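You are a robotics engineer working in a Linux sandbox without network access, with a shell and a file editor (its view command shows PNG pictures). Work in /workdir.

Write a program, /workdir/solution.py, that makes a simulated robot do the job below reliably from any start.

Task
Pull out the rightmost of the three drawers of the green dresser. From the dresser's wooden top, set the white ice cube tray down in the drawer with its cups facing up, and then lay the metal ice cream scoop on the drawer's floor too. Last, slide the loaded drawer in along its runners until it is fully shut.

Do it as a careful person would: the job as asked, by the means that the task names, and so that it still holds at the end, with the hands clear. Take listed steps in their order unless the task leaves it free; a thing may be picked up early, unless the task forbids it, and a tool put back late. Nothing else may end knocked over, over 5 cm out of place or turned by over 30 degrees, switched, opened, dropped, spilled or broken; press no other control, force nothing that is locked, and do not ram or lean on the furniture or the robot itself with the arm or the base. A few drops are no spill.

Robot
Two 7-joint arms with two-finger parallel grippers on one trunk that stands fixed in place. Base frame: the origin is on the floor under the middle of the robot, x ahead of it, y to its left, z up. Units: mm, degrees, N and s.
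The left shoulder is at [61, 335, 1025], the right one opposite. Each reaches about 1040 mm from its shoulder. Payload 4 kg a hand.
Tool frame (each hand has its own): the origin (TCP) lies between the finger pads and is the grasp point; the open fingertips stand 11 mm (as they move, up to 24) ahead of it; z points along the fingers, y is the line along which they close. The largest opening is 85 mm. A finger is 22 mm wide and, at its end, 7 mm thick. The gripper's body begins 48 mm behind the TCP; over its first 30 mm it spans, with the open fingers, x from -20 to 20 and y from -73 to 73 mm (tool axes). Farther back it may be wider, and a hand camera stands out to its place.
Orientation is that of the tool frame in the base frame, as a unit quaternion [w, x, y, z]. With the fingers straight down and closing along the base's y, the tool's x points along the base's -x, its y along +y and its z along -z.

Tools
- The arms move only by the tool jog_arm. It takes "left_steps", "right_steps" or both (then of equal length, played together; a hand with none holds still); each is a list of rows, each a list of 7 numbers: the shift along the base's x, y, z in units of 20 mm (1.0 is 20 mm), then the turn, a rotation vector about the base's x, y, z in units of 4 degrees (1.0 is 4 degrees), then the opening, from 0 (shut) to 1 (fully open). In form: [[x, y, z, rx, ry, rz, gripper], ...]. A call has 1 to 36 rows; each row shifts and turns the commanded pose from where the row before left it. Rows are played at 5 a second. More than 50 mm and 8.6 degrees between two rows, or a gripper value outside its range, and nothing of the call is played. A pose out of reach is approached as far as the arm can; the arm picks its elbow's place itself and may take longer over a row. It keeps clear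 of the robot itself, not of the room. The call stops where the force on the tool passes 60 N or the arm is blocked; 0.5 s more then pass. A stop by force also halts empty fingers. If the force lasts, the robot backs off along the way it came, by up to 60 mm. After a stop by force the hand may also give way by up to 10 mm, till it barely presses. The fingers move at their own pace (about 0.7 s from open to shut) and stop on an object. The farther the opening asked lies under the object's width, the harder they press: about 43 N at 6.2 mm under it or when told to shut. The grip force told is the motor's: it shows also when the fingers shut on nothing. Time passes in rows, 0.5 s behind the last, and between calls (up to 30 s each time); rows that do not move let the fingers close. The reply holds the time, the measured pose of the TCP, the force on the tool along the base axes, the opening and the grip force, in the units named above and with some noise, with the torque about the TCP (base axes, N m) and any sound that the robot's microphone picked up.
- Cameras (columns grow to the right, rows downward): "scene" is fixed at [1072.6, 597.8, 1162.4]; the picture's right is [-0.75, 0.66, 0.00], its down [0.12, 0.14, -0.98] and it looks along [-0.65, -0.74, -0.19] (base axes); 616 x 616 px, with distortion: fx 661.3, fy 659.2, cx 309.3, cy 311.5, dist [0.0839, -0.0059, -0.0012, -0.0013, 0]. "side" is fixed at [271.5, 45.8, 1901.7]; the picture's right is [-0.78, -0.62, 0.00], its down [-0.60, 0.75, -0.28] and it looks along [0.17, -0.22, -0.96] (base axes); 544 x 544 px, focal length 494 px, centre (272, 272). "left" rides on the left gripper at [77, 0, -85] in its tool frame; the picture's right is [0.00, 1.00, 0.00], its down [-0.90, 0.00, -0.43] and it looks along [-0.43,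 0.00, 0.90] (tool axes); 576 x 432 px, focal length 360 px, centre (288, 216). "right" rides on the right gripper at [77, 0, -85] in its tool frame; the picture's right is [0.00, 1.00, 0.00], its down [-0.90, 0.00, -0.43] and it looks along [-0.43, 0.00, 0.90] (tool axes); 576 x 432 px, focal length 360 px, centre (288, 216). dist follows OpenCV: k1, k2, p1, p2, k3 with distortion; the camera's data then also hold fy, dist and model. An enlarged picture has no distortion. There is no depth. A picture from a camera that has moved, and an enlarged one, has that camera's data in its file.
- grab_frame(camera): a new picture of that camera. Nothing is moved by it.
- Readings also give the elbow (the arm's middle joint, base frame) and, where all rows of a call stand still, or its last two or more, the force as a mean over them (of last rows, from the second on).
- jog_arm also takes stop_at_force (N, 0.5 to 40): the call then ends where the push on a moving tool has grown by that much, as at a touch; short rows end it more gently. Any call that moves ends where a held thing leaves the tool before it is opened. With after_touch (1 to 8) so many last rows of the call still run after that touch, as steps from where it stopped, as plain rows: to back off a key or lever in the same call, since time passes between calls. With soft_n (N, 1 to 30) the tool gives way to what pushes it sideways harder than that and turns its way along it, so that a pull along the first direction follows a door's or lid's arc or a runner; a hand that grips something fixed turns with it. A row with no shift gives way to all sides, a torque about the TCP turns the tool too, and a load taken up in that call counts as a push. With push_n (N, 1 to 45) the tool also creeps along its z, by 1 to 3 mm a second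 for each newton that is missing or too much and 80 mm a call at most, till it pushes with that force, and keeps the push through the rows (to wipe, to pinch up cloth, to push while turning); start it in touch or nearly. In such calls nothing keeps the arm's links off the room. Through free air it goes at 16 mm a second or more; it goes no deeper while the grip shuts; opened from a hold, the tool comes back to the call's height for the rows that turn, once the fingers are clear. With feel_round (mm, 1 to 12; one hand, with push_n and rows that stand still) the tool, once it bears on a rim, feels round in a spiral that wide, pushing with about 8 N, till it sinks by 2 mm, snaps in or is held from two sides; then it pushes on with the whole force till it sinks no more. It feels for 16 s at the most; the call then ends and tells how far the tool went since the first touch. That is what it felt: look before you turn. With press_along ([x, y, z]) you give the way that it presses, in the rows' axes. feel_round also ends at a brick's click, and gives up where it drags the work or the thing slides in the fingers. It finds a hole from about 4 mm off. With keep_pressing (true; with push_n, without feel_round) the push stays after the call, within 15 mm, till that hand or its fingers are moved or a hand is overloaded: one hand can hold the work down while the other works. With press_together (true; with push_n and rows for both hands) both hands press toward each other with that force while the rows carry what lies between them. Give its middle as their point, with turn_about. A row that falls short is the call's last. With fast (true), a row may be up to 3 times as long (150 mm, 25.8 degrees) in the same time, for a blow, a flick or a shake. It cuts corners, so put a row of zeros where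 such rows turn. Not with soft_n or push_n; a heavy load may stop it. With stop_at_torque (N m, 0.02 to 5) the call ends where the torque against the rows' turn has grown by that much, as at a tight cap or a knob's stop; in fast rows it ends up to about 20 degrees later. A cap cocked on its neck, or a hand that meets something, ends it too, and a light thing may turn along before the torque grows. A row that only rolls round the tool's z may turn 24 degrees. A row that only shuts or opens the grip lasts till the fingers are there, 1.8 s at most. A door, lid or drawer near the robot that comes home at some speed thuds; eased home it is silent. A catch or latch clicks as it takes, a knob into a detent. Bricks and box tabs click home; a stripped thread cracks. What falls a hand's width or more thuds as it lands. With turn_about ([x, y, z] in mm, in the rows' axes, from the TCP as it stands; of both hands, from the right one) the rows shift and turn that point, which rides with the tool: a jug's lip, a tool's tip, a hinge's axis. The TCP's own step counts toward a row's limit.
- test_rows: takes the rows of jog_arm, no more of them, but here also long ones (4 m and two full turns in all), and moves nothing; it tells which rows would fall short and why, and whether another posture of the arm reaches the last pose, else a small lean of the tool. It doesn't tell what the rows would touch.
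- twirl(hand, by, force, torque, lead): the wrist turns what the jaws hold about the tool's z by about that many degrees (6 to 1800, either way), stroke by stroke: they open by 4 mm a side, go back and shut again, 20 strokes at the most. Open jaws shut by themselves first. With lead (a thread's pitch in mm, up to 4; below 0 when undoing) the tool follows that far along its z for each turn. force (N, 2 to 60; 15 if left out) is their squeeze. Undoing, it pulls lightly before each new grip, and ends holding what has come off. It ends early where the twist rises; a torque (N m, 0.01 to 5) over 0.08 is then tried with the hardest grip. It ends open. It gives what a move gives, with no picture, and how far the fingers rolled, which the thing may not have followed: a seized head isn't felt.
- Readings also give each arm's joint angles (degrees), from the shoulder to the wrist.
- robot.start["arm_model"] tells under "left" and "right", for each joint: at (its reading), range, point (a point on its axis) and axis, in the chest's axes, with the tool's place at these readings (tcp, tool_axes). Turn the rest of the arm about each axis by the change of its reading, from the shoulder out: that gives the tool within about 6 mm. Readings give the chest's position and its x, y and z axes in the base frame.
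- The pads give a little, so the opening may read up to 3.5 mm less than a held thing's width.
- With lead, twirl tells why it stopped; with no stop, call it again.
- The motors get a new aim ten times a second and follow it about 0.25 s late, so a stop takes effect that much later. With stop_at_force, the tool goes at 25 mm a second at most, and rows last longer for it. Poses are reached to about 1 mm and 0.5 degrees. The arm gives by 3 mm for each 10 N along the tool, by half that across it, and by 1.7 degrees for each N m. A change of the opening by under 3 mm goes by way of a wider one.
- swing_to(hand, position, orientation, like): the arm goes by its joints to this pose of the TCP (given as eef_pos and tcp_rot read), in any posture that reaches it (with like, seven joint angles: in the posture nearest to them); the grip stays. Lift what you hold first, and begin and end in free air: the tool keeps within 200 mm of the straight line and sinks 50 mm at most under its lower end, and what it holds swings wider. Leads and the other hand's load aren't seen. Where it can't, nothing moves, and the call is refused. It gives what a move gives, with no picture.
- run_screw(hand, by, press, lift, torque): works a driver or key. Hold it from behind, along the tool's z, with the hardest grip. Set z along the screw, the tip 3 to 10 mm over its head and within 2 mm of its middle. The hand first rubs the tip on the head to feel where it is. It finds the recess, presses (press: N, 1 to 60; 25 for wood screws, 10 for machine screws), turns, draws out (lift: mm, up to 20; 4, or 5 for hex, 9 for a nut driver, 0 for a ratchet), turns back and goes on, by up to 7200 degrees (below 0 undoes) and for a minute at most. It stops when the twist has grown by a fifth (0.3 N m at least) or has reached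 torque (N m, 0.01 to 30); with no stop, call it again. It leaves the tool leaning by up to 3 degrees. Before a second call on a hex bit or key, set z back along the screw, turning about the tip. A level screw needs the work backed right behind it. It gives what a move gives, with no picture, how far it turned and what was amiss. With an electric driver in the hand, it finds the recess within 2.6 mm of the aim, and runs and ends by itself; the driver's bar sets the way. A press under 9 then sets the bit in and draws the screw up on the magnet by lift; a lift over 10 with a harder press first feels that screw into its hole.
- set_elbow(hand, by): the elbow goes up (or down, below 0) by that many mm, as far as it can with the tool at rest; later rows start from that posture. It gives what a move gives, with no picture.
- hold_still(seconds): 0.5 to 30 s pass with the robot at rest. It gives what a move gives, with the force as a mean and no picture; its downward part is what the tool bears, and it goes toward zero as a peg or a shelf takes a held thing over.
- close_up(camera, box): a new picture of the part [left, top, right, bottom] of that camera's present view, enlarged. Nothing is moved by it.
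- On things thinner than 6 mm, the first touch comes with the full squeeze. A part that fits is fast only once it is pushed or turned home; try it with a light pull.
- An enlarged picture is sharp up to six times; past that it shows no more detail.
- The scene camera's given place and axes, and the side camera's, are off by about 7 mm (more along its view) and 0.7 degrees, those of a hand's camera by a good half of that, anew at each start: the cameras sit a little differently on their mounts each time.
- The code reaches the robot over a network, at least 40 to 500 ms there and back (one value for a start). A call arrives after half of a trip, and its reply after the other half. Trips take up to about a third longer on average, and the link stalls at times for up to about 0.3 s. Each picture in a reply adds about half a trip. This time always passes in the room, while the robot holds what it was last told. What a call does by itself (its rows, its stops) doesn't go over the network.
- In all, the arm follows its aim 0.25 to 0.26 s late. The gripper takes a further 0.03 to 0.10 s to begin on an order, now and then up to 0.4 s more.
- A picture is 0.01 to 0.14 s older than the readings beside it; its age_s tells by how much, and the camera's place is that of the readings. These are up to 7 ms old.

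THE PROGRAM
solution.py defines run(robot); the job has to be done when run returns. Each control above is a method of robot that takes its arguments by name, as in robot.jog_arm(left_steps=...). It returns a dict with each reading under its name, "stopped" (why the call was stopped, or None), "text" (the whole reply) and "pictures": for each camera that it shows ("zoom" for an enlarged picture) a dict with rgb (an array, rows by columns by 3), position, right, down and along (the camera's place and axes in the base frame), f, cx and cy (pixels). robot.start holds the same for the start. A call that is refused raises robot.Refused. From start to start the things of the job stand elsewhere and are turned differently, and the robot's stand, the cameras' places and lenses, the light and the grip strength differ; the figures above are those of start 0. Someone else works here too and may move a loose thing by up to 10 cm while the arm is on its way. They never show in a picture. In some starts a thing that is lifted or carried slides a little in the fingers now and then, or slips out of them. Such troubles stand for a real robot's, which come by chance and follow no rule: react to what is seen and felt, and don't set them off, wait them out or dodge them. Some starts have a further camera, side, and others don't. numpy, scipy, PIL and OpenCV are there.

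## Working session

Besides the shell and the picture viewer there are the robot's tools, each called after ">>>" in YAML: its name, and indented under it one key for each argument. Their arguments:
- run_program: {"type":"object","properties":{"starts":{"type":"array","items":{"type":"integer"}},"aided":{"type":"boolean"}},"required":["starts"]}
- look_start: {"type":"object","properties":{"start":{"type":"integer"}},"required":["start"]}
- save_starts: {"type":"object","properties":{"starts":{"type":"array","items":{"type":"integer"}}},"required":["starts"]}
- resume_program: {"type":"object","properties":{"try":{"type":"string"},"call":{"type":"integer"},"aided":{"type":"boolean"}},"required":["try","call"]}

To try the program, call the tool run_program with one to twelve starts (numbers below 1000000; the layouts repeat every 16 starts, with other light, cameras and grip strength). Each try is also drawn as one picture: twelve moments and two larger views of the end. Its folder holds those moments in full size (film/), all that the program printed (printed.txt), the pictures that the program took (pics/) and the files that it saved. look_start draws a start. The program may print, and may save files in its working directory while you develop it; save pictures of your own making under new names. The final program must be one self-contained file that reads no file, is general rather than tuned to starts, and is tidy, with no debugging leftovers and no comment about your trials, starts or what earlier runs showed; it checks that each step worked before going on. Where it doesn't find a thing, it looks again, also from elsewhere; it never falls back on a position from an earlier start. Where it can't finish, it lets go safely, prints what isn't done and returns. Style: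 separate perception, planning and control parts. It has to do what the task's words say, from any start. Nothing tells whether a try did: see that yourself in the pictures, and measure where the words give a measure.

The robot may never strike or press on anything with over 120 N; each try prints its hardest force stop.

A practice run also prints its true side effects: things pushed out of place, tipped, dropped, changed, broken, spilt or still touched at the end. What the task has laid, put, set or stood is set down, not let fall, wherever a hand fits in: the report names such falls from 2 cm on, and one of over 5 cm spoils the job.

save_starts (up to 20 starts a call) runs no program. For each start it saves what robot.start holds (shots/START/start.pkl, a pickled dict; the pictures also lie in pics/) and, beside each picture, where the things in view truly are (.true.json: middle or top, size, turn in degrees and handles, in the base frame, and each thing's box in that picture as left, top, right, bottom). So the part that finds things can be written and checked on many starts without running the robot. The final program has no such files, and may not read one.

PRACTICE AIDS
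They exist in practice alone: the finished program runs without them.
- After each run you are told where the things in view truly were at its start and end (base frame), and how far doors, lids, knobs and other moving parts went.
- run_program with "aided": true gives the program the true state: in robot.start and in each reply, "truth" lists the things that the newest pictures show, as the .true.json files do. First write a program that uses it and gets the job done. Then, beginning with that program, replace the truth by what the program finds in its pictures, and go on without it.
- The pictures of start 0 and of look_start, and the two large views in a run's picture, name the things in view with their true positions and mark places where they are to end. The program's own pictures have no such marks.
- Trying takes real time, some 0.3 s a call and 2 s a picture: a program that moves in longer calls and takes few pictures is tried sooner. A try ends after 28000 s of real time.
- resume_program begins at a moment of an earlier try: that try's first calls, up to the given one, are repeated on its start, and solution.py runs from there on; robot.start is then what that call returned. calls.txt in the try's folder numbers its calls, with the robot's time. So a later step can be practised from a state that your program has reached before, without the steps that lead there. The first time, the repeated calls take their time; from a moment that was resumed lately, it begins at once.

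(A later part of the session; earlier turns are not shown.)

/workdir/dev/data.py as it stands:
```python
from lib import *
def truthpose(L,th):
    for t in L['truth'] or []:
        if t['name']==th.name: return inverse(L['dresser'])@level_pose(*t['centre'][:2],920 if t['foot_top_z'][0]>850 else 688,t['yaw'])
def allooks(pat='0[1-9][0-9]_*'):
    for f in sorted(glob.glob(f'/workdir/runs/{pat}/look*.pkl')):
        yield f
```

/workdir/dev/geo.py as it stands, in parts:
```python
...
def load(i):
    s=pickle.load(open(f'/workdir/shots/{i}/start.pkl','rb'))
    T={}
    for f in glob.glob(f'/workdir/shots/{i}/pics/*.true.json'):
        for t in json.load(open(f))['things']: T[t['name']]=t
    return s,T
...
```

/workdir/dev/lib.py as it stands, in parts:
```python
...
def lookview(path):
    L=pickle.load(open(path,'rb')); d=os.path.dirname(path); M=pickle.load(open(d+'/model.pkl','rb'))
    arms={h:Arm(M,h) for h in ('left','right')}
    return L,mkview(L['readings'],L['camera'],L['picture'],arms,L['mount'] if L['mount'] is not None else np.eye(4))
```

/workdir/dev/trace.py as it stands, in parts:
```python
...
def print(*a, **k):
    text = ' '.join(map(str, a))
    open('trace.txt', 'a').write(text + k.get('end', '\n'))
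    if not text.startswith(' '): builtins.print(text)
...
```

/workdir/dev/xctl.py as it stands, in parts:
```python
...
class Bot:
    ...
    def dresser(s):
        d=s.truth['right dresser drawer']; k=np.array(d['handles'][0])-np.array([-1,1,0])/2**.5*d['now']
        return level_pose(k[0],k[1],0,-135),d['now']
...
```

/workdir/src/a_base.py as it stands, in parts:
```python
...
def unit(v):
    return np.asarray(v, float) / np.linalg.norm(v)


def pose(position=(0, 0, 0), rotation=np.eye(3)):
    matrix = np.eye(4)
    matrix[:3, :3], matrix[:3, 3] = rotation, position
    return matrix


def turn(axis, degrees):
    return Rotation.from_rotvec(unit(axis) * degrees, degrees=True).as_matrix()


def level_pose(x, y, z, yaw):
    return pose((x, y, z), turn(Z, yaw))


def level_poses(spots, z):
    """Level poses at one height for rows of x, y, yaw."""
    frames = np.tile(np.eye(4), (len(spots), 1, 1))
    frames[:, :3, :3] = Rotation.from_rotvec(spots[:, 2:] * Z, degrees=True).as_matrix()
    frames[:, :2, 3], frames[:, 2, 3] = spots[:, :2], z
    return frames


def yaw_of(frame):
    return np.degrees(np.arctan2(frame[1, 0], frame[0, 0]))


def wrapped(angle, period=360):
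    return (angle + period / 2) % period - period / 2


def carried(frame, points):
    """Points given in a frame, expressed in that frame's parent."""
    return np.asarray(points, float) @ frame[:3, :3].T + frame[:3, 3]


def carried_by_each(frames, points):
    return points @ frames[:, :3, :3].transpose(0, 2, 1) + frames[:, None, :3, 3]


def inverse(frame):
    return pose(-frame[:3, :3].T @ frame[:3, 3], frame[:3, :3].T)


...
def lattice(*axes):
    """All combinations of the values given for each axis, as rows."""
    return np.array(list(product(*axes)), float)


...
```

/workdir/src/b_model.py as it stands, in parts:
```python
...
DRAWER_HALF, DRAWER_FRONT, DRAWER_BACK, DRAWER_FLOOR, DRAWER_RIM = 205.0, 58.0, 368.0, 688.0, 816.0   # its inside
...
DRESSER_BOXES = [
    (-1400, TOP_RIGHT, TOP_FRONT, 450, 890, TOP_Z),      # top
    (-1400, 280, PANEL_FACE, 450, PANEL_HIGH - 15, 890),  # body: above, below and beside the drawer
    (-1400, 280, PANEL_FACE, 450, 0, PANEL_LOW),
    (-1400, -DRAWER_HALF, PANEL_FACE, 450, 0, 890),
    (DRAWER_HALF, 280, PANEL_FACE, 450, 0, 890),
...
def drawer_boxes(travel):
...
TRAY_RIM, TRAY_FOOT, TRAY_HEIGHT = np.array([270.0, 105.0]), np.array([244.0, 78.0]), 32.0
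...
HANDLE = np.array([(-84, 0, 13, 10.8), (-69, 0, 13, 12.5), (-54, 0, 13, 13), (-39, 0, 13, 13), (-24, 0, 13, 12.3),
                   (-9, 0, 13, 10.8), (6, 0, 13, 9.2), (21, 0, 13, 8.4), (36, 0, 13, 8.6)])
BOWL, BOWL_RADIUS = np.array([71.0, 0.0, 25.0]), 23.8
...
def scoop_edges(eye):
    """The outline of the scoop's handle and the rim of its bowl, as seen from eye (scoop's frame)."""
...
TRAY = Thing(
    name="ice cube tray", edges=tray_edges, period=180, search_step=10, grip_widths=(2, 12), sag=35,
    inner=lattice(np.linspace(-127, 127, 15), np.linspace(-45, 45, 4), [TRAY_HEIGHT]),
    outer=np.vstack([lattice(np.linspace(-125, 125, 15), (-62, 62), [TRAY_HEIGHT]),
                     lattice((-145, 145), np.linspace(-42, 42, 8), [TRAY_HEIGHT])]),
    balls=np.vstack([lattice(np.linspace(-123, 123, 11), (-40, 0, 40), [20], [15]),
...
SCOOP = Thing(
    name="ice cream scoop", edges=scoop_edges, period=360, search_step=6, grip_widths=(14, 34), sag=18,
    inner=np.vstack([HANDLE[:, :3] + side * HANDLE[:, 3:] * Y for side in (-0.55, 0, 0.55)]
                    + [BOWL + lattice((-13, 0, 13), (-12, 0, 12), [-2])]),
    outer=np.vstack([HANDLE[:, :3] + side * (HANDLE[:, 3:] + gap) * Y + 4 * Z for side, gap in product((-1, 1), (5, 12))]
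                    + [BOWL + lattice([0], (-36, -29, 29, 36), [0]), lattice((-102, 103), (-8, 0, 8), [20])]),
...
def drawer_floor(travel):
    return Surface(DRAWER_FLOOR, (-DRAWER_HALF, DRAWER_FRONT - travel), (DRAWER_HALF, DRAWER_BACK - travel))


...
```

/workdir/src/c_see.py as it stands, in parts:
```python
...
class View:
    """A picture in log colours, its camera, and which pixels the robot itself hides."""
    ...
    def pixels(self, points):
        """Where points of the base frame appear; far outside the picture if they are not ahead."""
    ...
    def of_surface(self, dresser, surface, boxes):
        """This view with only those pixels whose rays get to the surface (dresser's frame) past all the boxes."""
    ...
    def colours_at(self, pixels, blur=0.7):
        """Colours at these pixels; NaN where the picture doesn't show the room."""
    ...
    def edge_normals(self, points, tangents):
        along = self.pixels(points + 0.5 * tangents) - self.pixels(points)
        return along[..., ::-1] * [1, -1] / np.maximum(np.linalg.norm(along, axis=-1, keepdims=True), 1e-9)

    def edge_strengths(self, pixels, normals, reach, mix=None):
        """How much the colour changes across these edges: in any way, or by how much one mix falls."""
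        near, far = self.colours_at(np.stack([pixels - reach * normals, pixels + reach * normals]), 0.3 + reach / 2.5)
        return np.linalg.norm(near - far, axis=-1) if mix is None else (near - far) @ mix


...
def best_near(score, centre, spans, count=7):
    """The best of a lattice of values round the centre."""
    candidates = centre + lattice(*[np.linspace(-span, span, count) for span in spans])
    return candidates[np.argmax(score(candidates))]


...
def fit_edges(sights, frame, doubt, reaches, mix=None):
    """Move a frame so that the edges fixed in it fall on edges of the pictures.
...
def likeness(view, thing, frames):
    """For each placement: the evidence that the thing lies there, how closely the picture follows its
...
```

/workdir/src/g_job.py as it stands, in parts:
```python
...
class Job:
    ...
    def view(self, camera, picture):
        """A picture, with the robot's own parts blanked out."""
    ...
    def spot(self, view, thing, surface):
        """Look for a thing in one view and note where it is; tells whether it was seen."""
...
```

View /tmp/k.png

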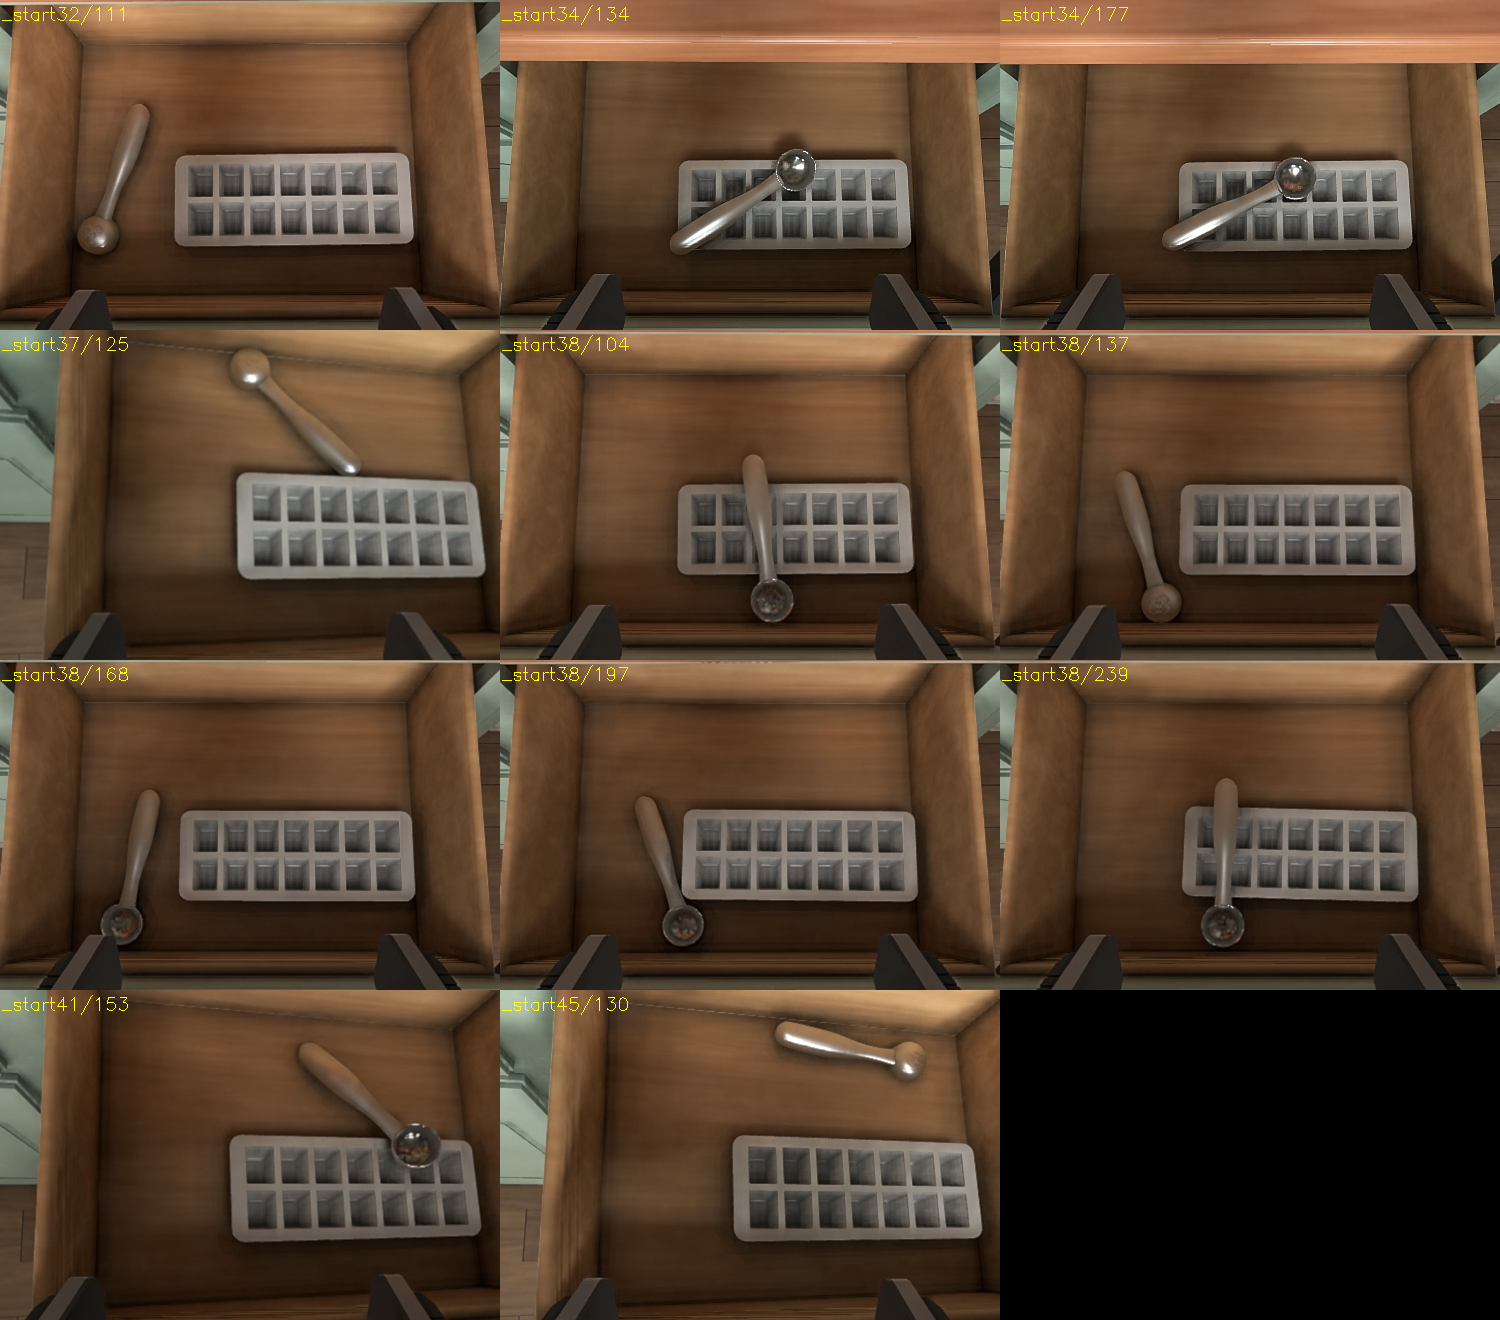

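```bash
cd /workdir/dev && cat > s1.py <<'E'
from data import *
import multiprocessing as mp
def true_scoop(L):
    for t in L['truth'] or []:
        if 'scoop' in t['name']:
            c,h=np.array(t['centre']),np.array(t['handles'][0])
            if c[2]>850: return None,None
            if abs(c[2]-700.5)<1.5: return inverse(L['dresser'])@level_pose(*c[:2],688,t['yaw']),t['tilt']
            f=pose(c,turn(Z,t['yaw'])@turn(Y,-np.degrees(np.arcsin(unit(c-h)[2]))))@pose(-13*Z)
            return inverse(L['dresser'])@f,t['tilt']
    return None,None
def cases():
    out=[];seen=set()
    for f in allooks('0[12][0-9]_*'):
        L=pickle.load(open(f,'rb')); D=L['dresser']
        if L['travel']<100 or not L['truth']: continue
        cam=inverse(D)@View(L['picture']).camera
        if cam[2,2]>-0.3: continue
        hit=cam[:3,3]+cam[:3,2]*(688-cam[2,3])/cam[2,2]
        if not (abs(hit[0])<260 and -300<hit[1]<100): continue
        s,tilt=true_scoop(L); key=(f.split('/')[-2],tuple((cam[:3,3]/10).round()),None if s is None else tuple((s[:3,3]/5).round()))
        if key in seen: continue
        seen.add(key); out.append(f)
    return out
if __name__=='__main__':
    C=cases(); pickle.dump(C,open('cases.pkl','wb')); n=0
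    for f in C:
        L=pickle.load(open(f,'rb')); s,t=true_scoop(L); n+=s is not None
        if s is not None and (abs(s[2,3]-688)>1 or 10<t<170): print(f[14:-4],s[:3,3],t,np.degrees(np.arcsin(s[2,0])).round(),end=' | ')
    print(len(C),n)
E
python3 s1.py
```

```text
017_start17/look112 [-141.7 -100.7  688. ] 13 0.0 | 018_start15/look007 [-62.7 -86.  717. ] 167 -4.0 | 018_start15/look015 [-62.7 -86.  717. ] 167 -4.0 | 018_start15/look017 [-62.7 -86.  717. ] 167 -4.0 | 018_start15/look034 [-63.3 -51.3 717. ] 167 -4.0 | 019_start38/look088 [-13.9 -39.4 705.3] 18 12.0 | 019_start38/look095 [-13.9 -39.4 705.3] 18 12.0 | 019_start38/look099 [-13.9 -39.4 705.3] 18 12.0 | 019_start38/look104 [-13.9 -39.4 705.3] 18 12.0 | 020_start23/look001 [-113.2  -86.4  688. ] 13 0.0 | 020_start23/look010 [-113.2  -86.4  688. ] 13 0.0 | 020_start23/look012 [-113.2  -86.4  688. ] 13 0.0 | 020_start23/look026 [-124.5  -43.9  688. ] 13 0.0 | 021_start34/look115 [ -5.2 -69.3 719. ] 22 -1.0 | 021_start34/look119 [ -5.2 -69.3 719. ] 22 -1.0 | 021_start34/look131 [ -5.2 -69.3 719. ] 22 -1.0 | 021_start34/look134 [ -5.2 -69.3 719. ] 22 -1.0 | 021_start34/look143 [ -5.2 -69.3 719. ] 22 -1.0 | 021_start34/look145 [ -5.2 -69.3 719. ] 22 -1.0 | 021_start34/look159 [ -9.5 -70.7 718. ] 6 -1.0 | 021_start34/look168 [ -9.5 -70.7 718. ] 6 -1.0 | 021_start34/look174 [ -9.5 -70.7 718. ] 6 -1.0 | 021_start34/look177 [ -9.5 -70.7 718. ] 6 -1.0 | 021_start38/look088 [  18.3 -114.4  714. ] 9 -4.0 | 021_start38/look095 [  18.3 -114.4  714. ] 9 -4.0 | 021_start38/look099 [  18.3 -114.4  714. ] 9 -4.0 | 021_start38/look104 [  18.3 -114.4  714. ] 9 -4.0 | 021_start38/look108 [  18.3 -114.4  714. ] 9 -4.0 | 021_start38/look110 [  18.3 -114.4  714. ] 9 -4.0 | 021_start38/look222 [ -26.8 -109.7  714.1] 10 -5.0 | 021_start38/look230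 [ -26.8 -109.7  714.1] 10 -5.0 | 021_start38/look234 [ -26.8 -109.7  714.1] 10 -5.0 | 021_start38/look239 [ -26.8 -109.7  714.1] 10 -5.0 | 021_start38/look242 [ -26.8 -109.7  714.1] 10 -5.0 | 021_start38/look244 [ -26.8 -109.7  714.1] 10 -5.0 | 021_start41/look145 [ 65.4 -13.  705.3] 15 12.0 | 021_start41/look149 [ 65.4 -13.  705.3] 15 12.0 | 021_start41/look153 [ 65.4 -13.  705.3] 15 12.0 | 251 114
```

```bash
cd /workdir/dev && cat > s2.py <<'E'
from s1 import *
UPSIDE_DOWN = pose(26 * Z, turn(X, 180))

def clarity(view, points, tangents, frames, reach):
    """How clearly the picture shows each edge point (up to 1) with each of the frames; 0 where it is hidden."""
    points = carried_by_each(frames, points)
    normals = view.edge_normals(points, tangents @ frames[:, :3, :3].transpose(0, 2, 1))
    across, along = view.edge_strengths(view.pixels(points), np.stack([normals, normals[..., ::-1] * [1, -1]]), reach)
    return np.nan_to_num((across - along) / (across + along + 0.1))

def search_outline(view, dresser, surface):
    points, tangents = scoop_edges(1e4 * Z)
    on_bowl = points[:, 0] > HANDLE[-1, 0]
    eye = view.camera[:3, 3]
    reach = 2.2 * view.focal[0] / (eye[2] - surface.z)
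    cells = lattice(*[np.arange(*limits, 2.5) for limits in zip(surface.low, surface.high)], [0])
    frames = dresser @ level_poses(cells, surface.z + 25)
    scores = clarity(view, points[on_bowl][::2] - BOWL, tangents[on_bowl][::2], frames, reach).mean(1)
    turns = Rotation.from_euler("ZY", lattice(range(0, 360, 2), (-12, 0, 12)), degrees=True).as_matrix()
    out=[]
    for _ in range(4):
        k=scores.argmax(); sc=scores[k]
        bowl = frames[k, :3, 3]
        scores[np.linalg.norm(frames[:, :3, 3] - bowl, axis=1) < 15] = -1
        best=[]
        for height,flip in ((25,0),(1,1),(55,0),(31,1)):
            centre = bowl + (eye - bowl) * (height - 25) / (eye[2] - bowl[2])
            F = np.tile(pose(centre), (len(turns), 1, 1)); F[:, :3, :3] = turns@turn(X,180*flip); F=F@pose(-BOWL)
            h=clarity(view, points[~on_bowl][::2], tangents[~on_bowl][::2], F, reach).mean(1)
            best.append((h.max(),F[h.argmax()]))
        h,F=max(best,key=lambda b:b[0]); out.append((sc,h,F))
    return out
def one(f):
    L,v=lookview(f); D=L['dresser']; su=drawer_floor(L['travel']); w=v.of_surface(D,su,DRESSER_BOXES+drawer_boxes(L['travel']))
    s,tilt=true_scoop(L); t0=time.time(); R=search_outline(w,D,su); dt=time.time()-t0
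    share=0 if s is None else likeness(w,SCOOP,(D@s)[None])[2][0]
    rows=[]
    for b,h,F in R:
        e=np.inf if s is None else np.abs(w.pixels(carried(F,[(-84,0,13),(71,0,13)]))-w.pixels(carried(D@s,[(-84,0,13),(71,0,13)]))).max()/w.focal[0]*(w.camera[2,3]-700)
        rows.append((b,h,e))
    return f[14:-4],share,w.camera[2,3]-688,np.array(rows),dt
if __name__=='__main__':
    with mp.Pool(2) as p: R=p.map(one,pickle.load(open('cases.pkl','rb')),4)
    pickle.dump(R,open('/tmp/s2.pkl','wb'))
    np.set_printoptions(precision=2)
    T=[];Fa=[]
    for f,sh,z,r,dt in R:
        ok=r[:,2]<14
        if z<250: continue
        if sh>0.8:
            if ok.any(): T.append((*r[ok][0,:2],f))
            else: print('miss',f,round(sh,2),round(z),r.ravel())
        for x in r[r[:,2]>30]: Fa.append((*x[:2],f))
    print(len(T),'true',[(round(a,2),round(b,2),f) for a,b,f in sorted(T,key=lambda t:t[0]+t[1])[:12]])
    print('false',[(round(a,2),round(b,2),f) for a,b,f in sorted(Fa,key=lambda t:-t[0]-t[1])[:12]], np.median([r[4] for r in R]))
E
OMP_NUM_THREADS=1 python3 s2.py 2>&1 | sed 's/np.float[0-9]*//g'
```

```text
miss 012_start1/look092 1.0 445 [  0.45   0.19 293.65   0.44   0.2  245.91   0.44   0.22 233.19   0.43   0.21 274.25]
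miss 012_start3/look092 0.94 420 [  0.43   0.18 215.73   0.43   0.22 192.34   0.43   0.24 301.44   0.42   0.19 226.44]
miss 012_start5/look090 1.0 442 [  0.46   0.19 255.02   0.43   0.2  223.62   0.43   0.19 197.21   0.41   0.19 173.35]
miss 013_start13/look114 0.94 444 [  0.42   0.26 341.26   0.42   0.18 174.49   0.41   0.25 316.29   0.41   0.17 208.63]
miss 013_start14/look179 1.0 445 [  0.48   0.22 153.82   0.43   0.19 285.75   0.43   0.2  248.27   0.42   0.18 206.15]
miss 013_start9/look121 1.0 453 [  0.48   0.2  176.02   0.44   0.18 197.83   0.43   0.26 186.98   0.42   0.24 212.79]
miss 017_start15/look141 0.92 423 [  0.46   0.21 271.08   0.45   0.2  184.31   0.44   0.18 202.11   0.43   0.18 281.49]
miss 018_start15/look034 1.0 432 [  0.44   0.25 247.72   0.41   0.27  91.72   0.41   0.21 186.     0.41   0.29 170.43]
miss 019_start23/look091 1.0 365 [  0.49   0.58  14.7    0.48   0.29 239.44   0.45   0.21 167.44   0.44   0.24 176.25]
miss 019_start23/look135 1.0 364 [  0.45   0.21 133.8    0.44   0.24 200.77   0.42   0.25 167.29   0.42   0.39  33.75]
miss 019_start32/look077 0.97 449 [  0.42   0.23 285.67   0.41   0.19 245.59   0.39   0.25 343.98   0.38   0.24 363.48]
miss 019_start32/look084 0.83 365 [  0.49   0.2  236.99   0.47   0.21 132.98   0.46   0.22 289.34   0.45   0.21 200.98]
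miss 019_start32/look088 0.97 365 [  0.48   0.28 292.86   0.48   0.22 262.07   0.46   0.23 296.79   0.46   0.2  309.63]
miss 019_start32/look093 0.92 435 [  0.47   0.2  281.13   0.47   0.21 328.85   0.43   0.22 306.02   0.4    0.24 326.09]
miss 019_start37/look117 1.0 369 [  0.44   0.22 208.62   0.43   0.21 246.78   0.42   0.22 265.24   0.42   0.26 170.1 ]
miss 019_start37/look120 1.0 368 [  0.53   0.25 242.15   0.5    0.19 155.8    0.47   0.25 240.42   0.46   0.25 237.96]
miss 019_start37/look122 1.0 439 [  0.47   0.2  282.72   0.47   0.25 129.36   0.46   0.21 210.93   0.45   0.22 230.1 ]
miss 021_start32/look102 0.92 365 [  0.49   0.2  212.27   0.47   0.22 311.06   0.43   0.2  193.89   0.43   0.23 276.48]
miss 021_start32/look111 1.0 436 [  0.46   0.23 271.92   0.43   0.24 311.96   0.41   0.28 345.93   0.41   0.22 312.16]
miss 021_start32/look126 0.81 393 [  0.39   0.28 291.81   0.37   0.2  155.74   0.37   0.21 255.44   0.37   0.26 304.78]
miss 021_start34/look119 1.0 370 [ 0.6   0.55 14.36  0.44  0.25 60.14  0.41  0.26 59.58  0.39  0.32 64.92]
miss 021_start37/look118 0.92 439 [  0.48   0.21 185.69   0.46   0.23 184.84   0.45   0.23 189.51   0.42   0.37 176.27]
miss 021_start37/look122 0.92 369 [  0.44   0.23 170.24   0.43   0.21 169.86   0.43   0.22 128.11   0.43   0.27 121.56]
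miss 021_start37/look125 0.92 368 [  0.52   0.25 176.79   0.5    0.2  179.32   0.5    0.24 179.74   0.49   0.24 176.24]
miss 021_start38/look108 0.92 261 [  0.45   0.22 140.13   0.43   0.22 199.57   0.41   0.28  52.47   0.41   0.17 135.07]
miss 021_start38/look132 1.0 370 [  0.48   0.22 294.37   0.48   0.22 191.59   0.47   0.16 207.29   0.47   0.24 293.58]
miss 021_start38/look137 1.0 441 [  0.49   0.2  336.1    0.49   0.22 241.72   0.44   0.26 202.43   0.43   0.21 166.56]
miss 021_start38/look161 0.97 370 [  0.44   0.27 304.15   0.44   0.19 217.02   0.43   0.2  160.98   0.42   0.17 253.82]
miss 021_start38/look192 0.86 370 [  0.45   0.23 232.53   0.44   0.21 238.92   0.43   0.24 269.26   0.43   0.2  123.2 ]
miss 021_start38/look242 0.92 262 [  0.44   0.22 195.89   0.44   0.19 212.92   0.43   0.24 136.15   0.42   0.27 151.27]
miss 021_start45/look121 1.0 438 [  0.5    0.21 213.63   0.47   0.19 258.75   0.47   0.26 201.38   0.46   0.23 244.1 ]
miss 021_start45/look130 1.0 369 [  0.52   0.25 220.98   0.5    0.19 243.26   0.49   0.29 223.73   0.48   0.29 220.98]
58 true [((0.42), (0.4), '019_start23/look084'), ((0.44), (0.39), '021_start38/look088'), ((0.44), (0.44), '017_start16/look079'), ((0.41), (0.49), '019_start23/look124'), ((0.46), (0.47), '019_start23/look139'), ((0.43), (0.52), '021_start32/look095'), ((0.54), (0.42), '011_start0/look134'), ((0.57), (0.41), '017_start12/look131'), ((0.4), (0.59), '012_start6/look151'), ((0.44), (0.55), '021_start38/look099'), ((0.46), (0.54), '019_start23/look144'), ((0.45), (0.57), '017_start10/look176')]
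false [((0.5), (0.32), '021_start34/look143'), ((0.42), (0.39), '019_start23/look135'), ((0.51), (0.3), '021_start32/look106'), ((0.51), (0.29), '019_start37/look092'), ((0.44), (0.35), '021_start41/look091'), ((0.42), (0.37), '013_start11/look094'), ((0.42), (0.37), '021_start37/look118'), ((0.49), (0.29), '021_start45/look130'), ((0.53), (0.25), '019_start37/look120'), ((0.43), (0.34), '021_start34/look131'), ((0.44), (0.33), '013_start9/look104'), ((0.52), (0.25), '021_start45/look130')] 0.6979506015777588
```

```bash
cd /workdir/dev && cat > s2.py <<'E'
from s1 import *
import re
UPSIDE_DOWN = pose(26 * Z, turn(X, 180))
E0=float(os.environ.get('E0',0.06))
def clarity(view, points, tangents, reach):
    """How clearly the picture shows an edge at each of these points (up to 1); 0 where it is hidden."""
    normals = view.edge_normals(points, tangents)
    across, along = view.edge_strengths(view.pixels(points), np.stack([normals, normals[..., ::-1] * [1, -1]]), reach)
    return np.nan_to_num((across - along) / (across + along + E0))

def resting(spots, tray):
    frames, stations = level_poses(spots, DRAWER_FLOOR), np.linspace(-80, 100, 19)
    under = carried_by_each(inverse(tray) @ frames, (stations[:, None] - 10) * X)
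    heights = TRAY_HEIGHT * (np.abs(under) < [*(TRAY_RIM / 2), 9]).all(-1)
    slopes = np.linspace(-0.4, 0.4, 33)
    lifts = (heights[:, None] - slopes[:, None] * stations).max(-1)
    slope = slopes[lifts.argmin(1)]
    frames[:, 2, 3] += lifts.min(1) + 10 * slope
    frames[:, :3, :3] = frames[:, :3, :3] @ Rotation.from_rotvec(-np.arctan(slope)[:, None] * Y).as_matrix()
    return frames

def search_outline(view, dresser, surface, z, step=2):
    points, tangents = [part[::3] for part in scoop_edges(1e4 * Z)]
    cells = np.stack(np.meshgrid(*map(np.arange, surface.low, surface.high, [step] * 2), z), -1)[:, :, 0]
    maps = [cv2.dilate(clarity(view, carried(dresser, cells), dresser[:3, :3] @ turn(Z, angle) @ X, 1.5), np.ones((3, 3)))
            for angle in range(0, 180, 10)]
    found = []
    for yaw in range(0, 360, 3):
        offsets = np.rint(points @ turn(Z, yaw).T / step).astype(int)
        kinds = np.rint((np.degrees(np.arctan2(tangents[:, 1], tangents[:, 0])) + yaw) / 10).astype(int) % len(maps)
        scores = sum(np.roll(maps[kind], (-row, -column), (0, 1)) for kind, (column, row, _) in zip(kinds, offsets))
        found.append((scores.max()/len(points), *cells.reshape(-1, 3)[scores.argmax(), :2], yaw))
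    return np.array(found)

def settle_outline(view, dresser, spot, tray):
    out=[]
    for roll in (np.eye(4), UPSIDE_DOWN):
        eye = carried(inverse(dresser @ resting(spot[None], tray)[0] @ roll), view.camera[:3, 3])
        points, tangents = scoop_edges(eye); scale = view.focal[0] / np.linalg.norm(eye)
        def clear(frames, reach):
            return clarity(view, carried_by_each(frames, points), tangents @ frames[:, :3, :3].transpose(0, 2, 1), reach*scale)
        s=spot
        s = best_near(lambda spots: clear(dresser @ resting(spots, tray) @ roll, 2.5).mean(1), s, (12, 12, 4), 9)
        s = best_near(lambda spots: clear(dresser @ resting(spots, tray) @ roll, 1.5).mean(1), s, (3, 3, 1.5), 5)
        F = dresser @ resting(s[None], tray)[0] @ roll
        propped = F[2,3]-roll[2,3] > DRAWER_FLOOR+1
        F, met = fit_edges([(view, points, tangents)], F, np.array([4, 4, 3*propped, 0, 2*propped, 2]), np.array([3.5, 3, 3]) * max(scale, 1))
        c = np.max([clear((F@pose(d))[None],1.5)[0] for d in ((0,0,0),(1.5,0,0),(-1.5,0,0),(0,1.5,0),(0,-1.5,0))],0)
        seen=np.isfinite(view.colours_at(view.pixels(carried(F,points)))[:,0])
        bowl=points[:,0]>36
        parts=[c[m&seen].sum()/max((m&seen).sum(),10) for m in (bowl,~bowl&(points[:,1]>0),~bowl&(points[:,1]<0))]
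        out.append(((c*seen).sum()/max(seen.sum(),30),*parts,met,seen.mean(),roll[2,3]>0,inverse(dresser)@F@roll))
    return max(out,key=lambda o:o[0])
def one(f):
    L,v=lookview(f); D=L['dresser']; su=drawer_floor(L['travel']); w=v.of_surface(D,su,DRESSER_BOXES+drawer_boxes(L['travel']))
    s,tilt=true_scoop(L); t0=time.time(); tray=truthpose(L,TRAY)
    if tray is None: tray=L['places'][TRAY.name]
    G=[]
    for z in (701,730):
        F=search_outline(w,D,su,z); F=F[np.argsort(-F[:,0])]
        G.append(F[0]); G.append(next(g for g in F if abs(wrapped(g[3]-F[0,3]))>15))
    G=[('free',g[0],g[1:]) for g in G]
    if s is not None: G.append(('exp',0,np.r_[s[:2,3],yaw_of(s)]+(4,-3,2)))
    share=0 if s is None else likeness(w,SCOOP,(D@s)[None])[2][0]
    rows=[]
    for kind,sc,g in G:
        r=settle_outline(w,D,g,tray); F=r[-1]
        e=np.full((2,3),np.inf) if s is None else carried(inverse(s)@F,[(-25,0,13),(71,0,13)])-[(-25,0,13),(71,0,13)]
        rows.append(dict(f=f[14:-4],kind=kind,sc=sc,q=r[0],parts=np.array(r[1:4]),met=r[4],seen=r[5],flip=r[6],tilt=tilt,e=e,share=share,z=w.camera[2,3]-688,dt=time.time()-t0))
    return rows
if __name__=='__main__':
    with mp.Pool(2) as p: R=p.map(one,pickle.load(open('cases.pkl','rb')),4)
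    pickle.dump(R,open('/tmp/s2.pkl','wb'))
E
cat > s3.py <<'E'
import pickle,numpy as np
np.set_printoptions(precision=2,suppress=True,linewidth=200)
R=pickle.load(open('/tmp/s2.pkl','rb'))
def show(r): return '%s z%d sc%.2f q%.2f %s met%.2f seen%.2f fl%d/%s e%s'%(r['f'],r['z'],r['sc'],r['q'],r['parts'],r['met'],r['seen'],r['flip'],r['tilt'],r['e'].round().ravel())
T=[];F=[];E=[]
for rows in R:
    fr=[r for r in rows if r['kind']=='free']; b=max(fr,key=lambda r:r['q']*(r['seen']>.7)); err=lambda r:np.abs(r['e']).max()
    if b['share']>0.8:
        if err(b)<12: T.append(b)
        else: print('MISS',show(b))
    F+=[r for r in fr if err(r)>25 and r['seen']>.7]; E+=[r for r in rows if r['kind']=='exp' and r['share']>.3]
print(len(T),'time',np.median([r['dt'] for r in T])); [print(' T',show(r)) for r in sorted(T,key=lambda r:r['q'])[:6]]
[print(' F',show(r)) for r in sorted(F,key=lambda r:-r['q'])[:8]]
[print(' E',show(r)) for r in sorted(E,key=lambda r:r['q'])[:6]]
[print(' Eerr',show(r)) for r in sorted(E,key=lambda r:-np.abs(r['e'][0]).max())[:8]]
E
time OMP_NUM_THREADS=1 python3 s2.py; python3 s3.py
```

```text
Still running in the background as job /tmp/bash_jobs.1000/ff3e0666af39 (pid 5811).
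```

```bash
cat /tmp/bash_jobs.1000/ff3e0666af39/stdout /tmp/bash_jobs.1000/ff3e0666af39/stderr | cut -c1-170
```

```text
MISS 019_start23/look091 z364 sc0.75 q0.67 [0.64 0.77 0.59] met0.50 seen1.00 fl0/178 e[-1.  9.  0. -1. 18.  0.]
MISS 019_start32/look084 z365 sc0.64 q0.64 [0.49 0.72 0.67] met0.53 seen0.88 fl0/177 e[-3. 11. -0. -3. 18. -0.]
MISS 019_start38/look088 z447 sc0.77 q0.78 [0.68 0.86 0.8 ] met0.76 seen1.00 fl0/18 e[ -0.   5. -12.  -3.  13. -32.]
MISS 019_start38/look099 z369 sc0.78 q0.73 [0.55 0.83 0.83] met0.58 seen1.00 fl0/18 e[  5.   6. -13.   3.  16. -34.]
MISS 019_start38/look104 z440 sc0.69 q0.76 [0.63 0.82 0.86] met0.72 seen1.00 fl1/18 e[  2.   5. -12.  -0.  15. -33.]
MISS 021_start32/look102 z364 sc0.71 q0.61 [0.52 0.69 0.6 ] met0.61 seen0.94 fl0/177 e[-3.  9. -0. -3. 17. -0.]
MISS 021_start32/look126 z392 sc0.53 q0.52 [0.53 0.53 0.5 ] met0.45 seen0.81 fl1/178 e[ 38. 215.  31. -45. 119.  31.]
MISS 021_start34/look119 z369 sc0.81 q0.73 [0.76 0.79 0.65] met0.60 seen1.00 fl1/22 e[ 0.  3.  5. -0.  3. 13.]
MISS 021_start38/look099 z370 sc0.69 q0.71 [0.65 0.81 0.68] met0.82 seen1.00 fl1/9 e[ 8. -4. 15.  4. 11. -8.]
MISS 021_start38/look108 z261 sc0.69 q0.79 [0.78 0.85 0.74] met0.83 seen0.87 fl0/9 e[  7.   3.   8.   3.  -2. -19.]
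MISS 021_start38/look110 z193 sc0.60 q0.75 [0.72 0.82 0.69] met0.83 seen0.76 fl0/9 e[  5.   3.   5.   4.  -0. -13.]
MISS 021_start38/look230 z369 sc0.79 q0.77 [0.76 0.79 0.77] met0.73 seen0.96 fl0/10 e[ 0.  5.  5. -1. 12. 15.]
90 time 2.9791712760925293
 T 019_start37/look117 z369 sc0.65 q0.58 [0.39 0.74 0.67] met0.65 seen0.87 fl0/177 e[-1.  0.  0. -1. -3.  0.]
 T 019_start37/look122 z439 sc0.67 q0.60 [0.59 0.46 0.74] met0.59 seen1.00 fl1/177 e[ 2.  1. -0.  2.  2. -0.]
 T 021_start45/look130 z369 sc0.77 q0.62 [0.29 0.82 0.77] met0.63 seen1.00 fl0/179 e[ 0. -5.  0.  0. -9.  0.]
 T 021_start45/look126 z368 sc0.79 q0.62 [0.53 0.82 0.43] met0.63 seen0.88 fl1/179 e[-1.  1.  0. -1. -1.  0.]
 T 017_start16/look079 z443 sc0.71 q0.65 [0.78 0.58 0.6 ] met0.80 seen0.94 fl0/0 e[ 1. -0.  0.  1. -1.  0.]
 T 021_start41/look153 z367 sc0.74 q0.65 [0.64 0.72 0.58] met0.49 seen1.00 fl1/15 e[ 1.  3. -0.  1.  9.  3.]
 F 019_start38/look088 z447 sc0.77 q0.78 [0.68 0.86 0.8 ] met0.76 seen1.00 fl0/18 e[ -0.   5. -12.  -3.  13. -32.]
 F 019_start38/look088 z447 sc0.81 q0.77 [0.67 0.86 0.8 ] met0.76 seen1.00 fl0/18 e[ -0.   5. -12.  -3.  13. -32.]
 F 019_start38/look104 z440 sc0.69 q0.76 [0.63 0.82 0.86] met0.72 seen1.00 fl1/18 e[  2.   5. -12.  -0.  15. -33.]
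 F 019_start38/look104 z440 sc0.80 q0.74 [0.58 0.84 0.82] met0.71 seen1.00 fl0/18 e[  1.   4. -12.  -1.  12. -33.]
 F 019_start38/look099 z369 sc0.78 q0.73 [0.55 0.83 0.83] met0.58 seen1.00 fl0/18 e[  5.   6. -13.   3.  16. -34.]
 F 019_start38/look099 z369 sc0.81 q0.73 [0.54 0.83 0.84] met0.60 seen1.00 fl0/18 e[  5.   6. -13.   2.  16. -34.]
 F 020_start23/look010 z219 sc0.60 q0.63 [0.79 0.46 0.59] met0.64 seen0.87 fl1/13 e[65. 93. 15. -4.  1. 16.]
 F 020_start23/look001 z434 sc0.67 q0.59 [0.73 0.37 0.66] met0.62 seen1.00 fl1/13 e[64. 98. 15.  2. 10. 34.]
 E 019_start37/look117 z369 sc0.00 q0.58 [0.38 0.74 0.67] met0.62 seen0.88 fl0/177 e[-1.  0.  0. -1. -4.  0.]
 E 019_start37/look122 z439 sc0.00 q0.60 [0.6  0.46 0.74] met0.61 seen1.00 fl1/177 e[3. 1. 0. 3. 2. 0.]
 E 021_start32/look102 z364 sc0.00 q0.61 [0.53 0.69 0.6 ] met0.60 seen0.94 fl0/177 e[-3.  9. -0. -3. 17. -0.]
 E 021_start45/look130 z369 sc0.00 q0.62 [0.28 0.82 0.79] met0.72 seen1.00 fl0/179 e[ 0. -4. -0.  0. -8. -0.]
 E 019_start32/look084 z365 sc0.00 q0.63 [0.48 0.72 0.66] met0.59 seen0.88 fl0/177 e[-3. 10. -0. -3. 17. -0.]
 E 017_start16/look079 z443 sc0.00 q0.65 [0.78 0.58 0.59] met0.80 seen0.94 fl0/0 e[ 1. -0. -0.  1. -1. -0.]
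 Eerr 019_start38/look099 z369 sc0.00 q0.73 [0.57 0.83 0.81] met0.56 seen1.00 fl1/18 e[ 9. -9. 22.  8.  1.  9.]
 Eerr 021_start37/look122 z369 sc0.00 q0.68 [0.5  0.66 0.82] met0.86 seen0.85 fl0/177 e[ -9.   1.  16. -10.  -1.   1.]
 Eerr 021_start38/look222 z432 sc0.00 q0.70 [0.29 0.63 0.8 ] met0.97 seen0.71 fl0/10 e[  3.  -2.  13.  -5.   5. -23.]
 Eerr 019_start38/look104 z440 sc0.00 q0.76 [0.63 0.81 0.86] met0.73 seen1.00 fl1/18 e[  2.   5. -12.  -0.  15. -33.]
 Eerr 019_start38/look088 z447 sc0.00 q0.77 [0.67 0.86 0.8 ] met0.76 seen1.00 fl0/18 e[ -0.   5. -12.  -3.  13. -32.]
 Eerr 021_start41/look149 z365 sc0.00 q0.77 [0.71 0.77 0.85] met0.76 seen1.00 fl1/15 e[ 6. -1. 11.  5. -3. 25.]
 Eerr 018_start15/look007 z483 sc0.00 q0.71 [0.71 0.73 0.68] met0.80 seen1.00 fl0/167 e[ -3.  -5. -11.  -3.   3. -11.]
 Eerr 021_start37/look110 z419 sc0.00 q0.76 [0.62 0.84 0.87] met0.88 seen0.58 fl0/177 e[  9.  -2. -11.   7.  -5. -28.]

real	10m16.681s
user	17m52.890s
sys	2m1.286s
```

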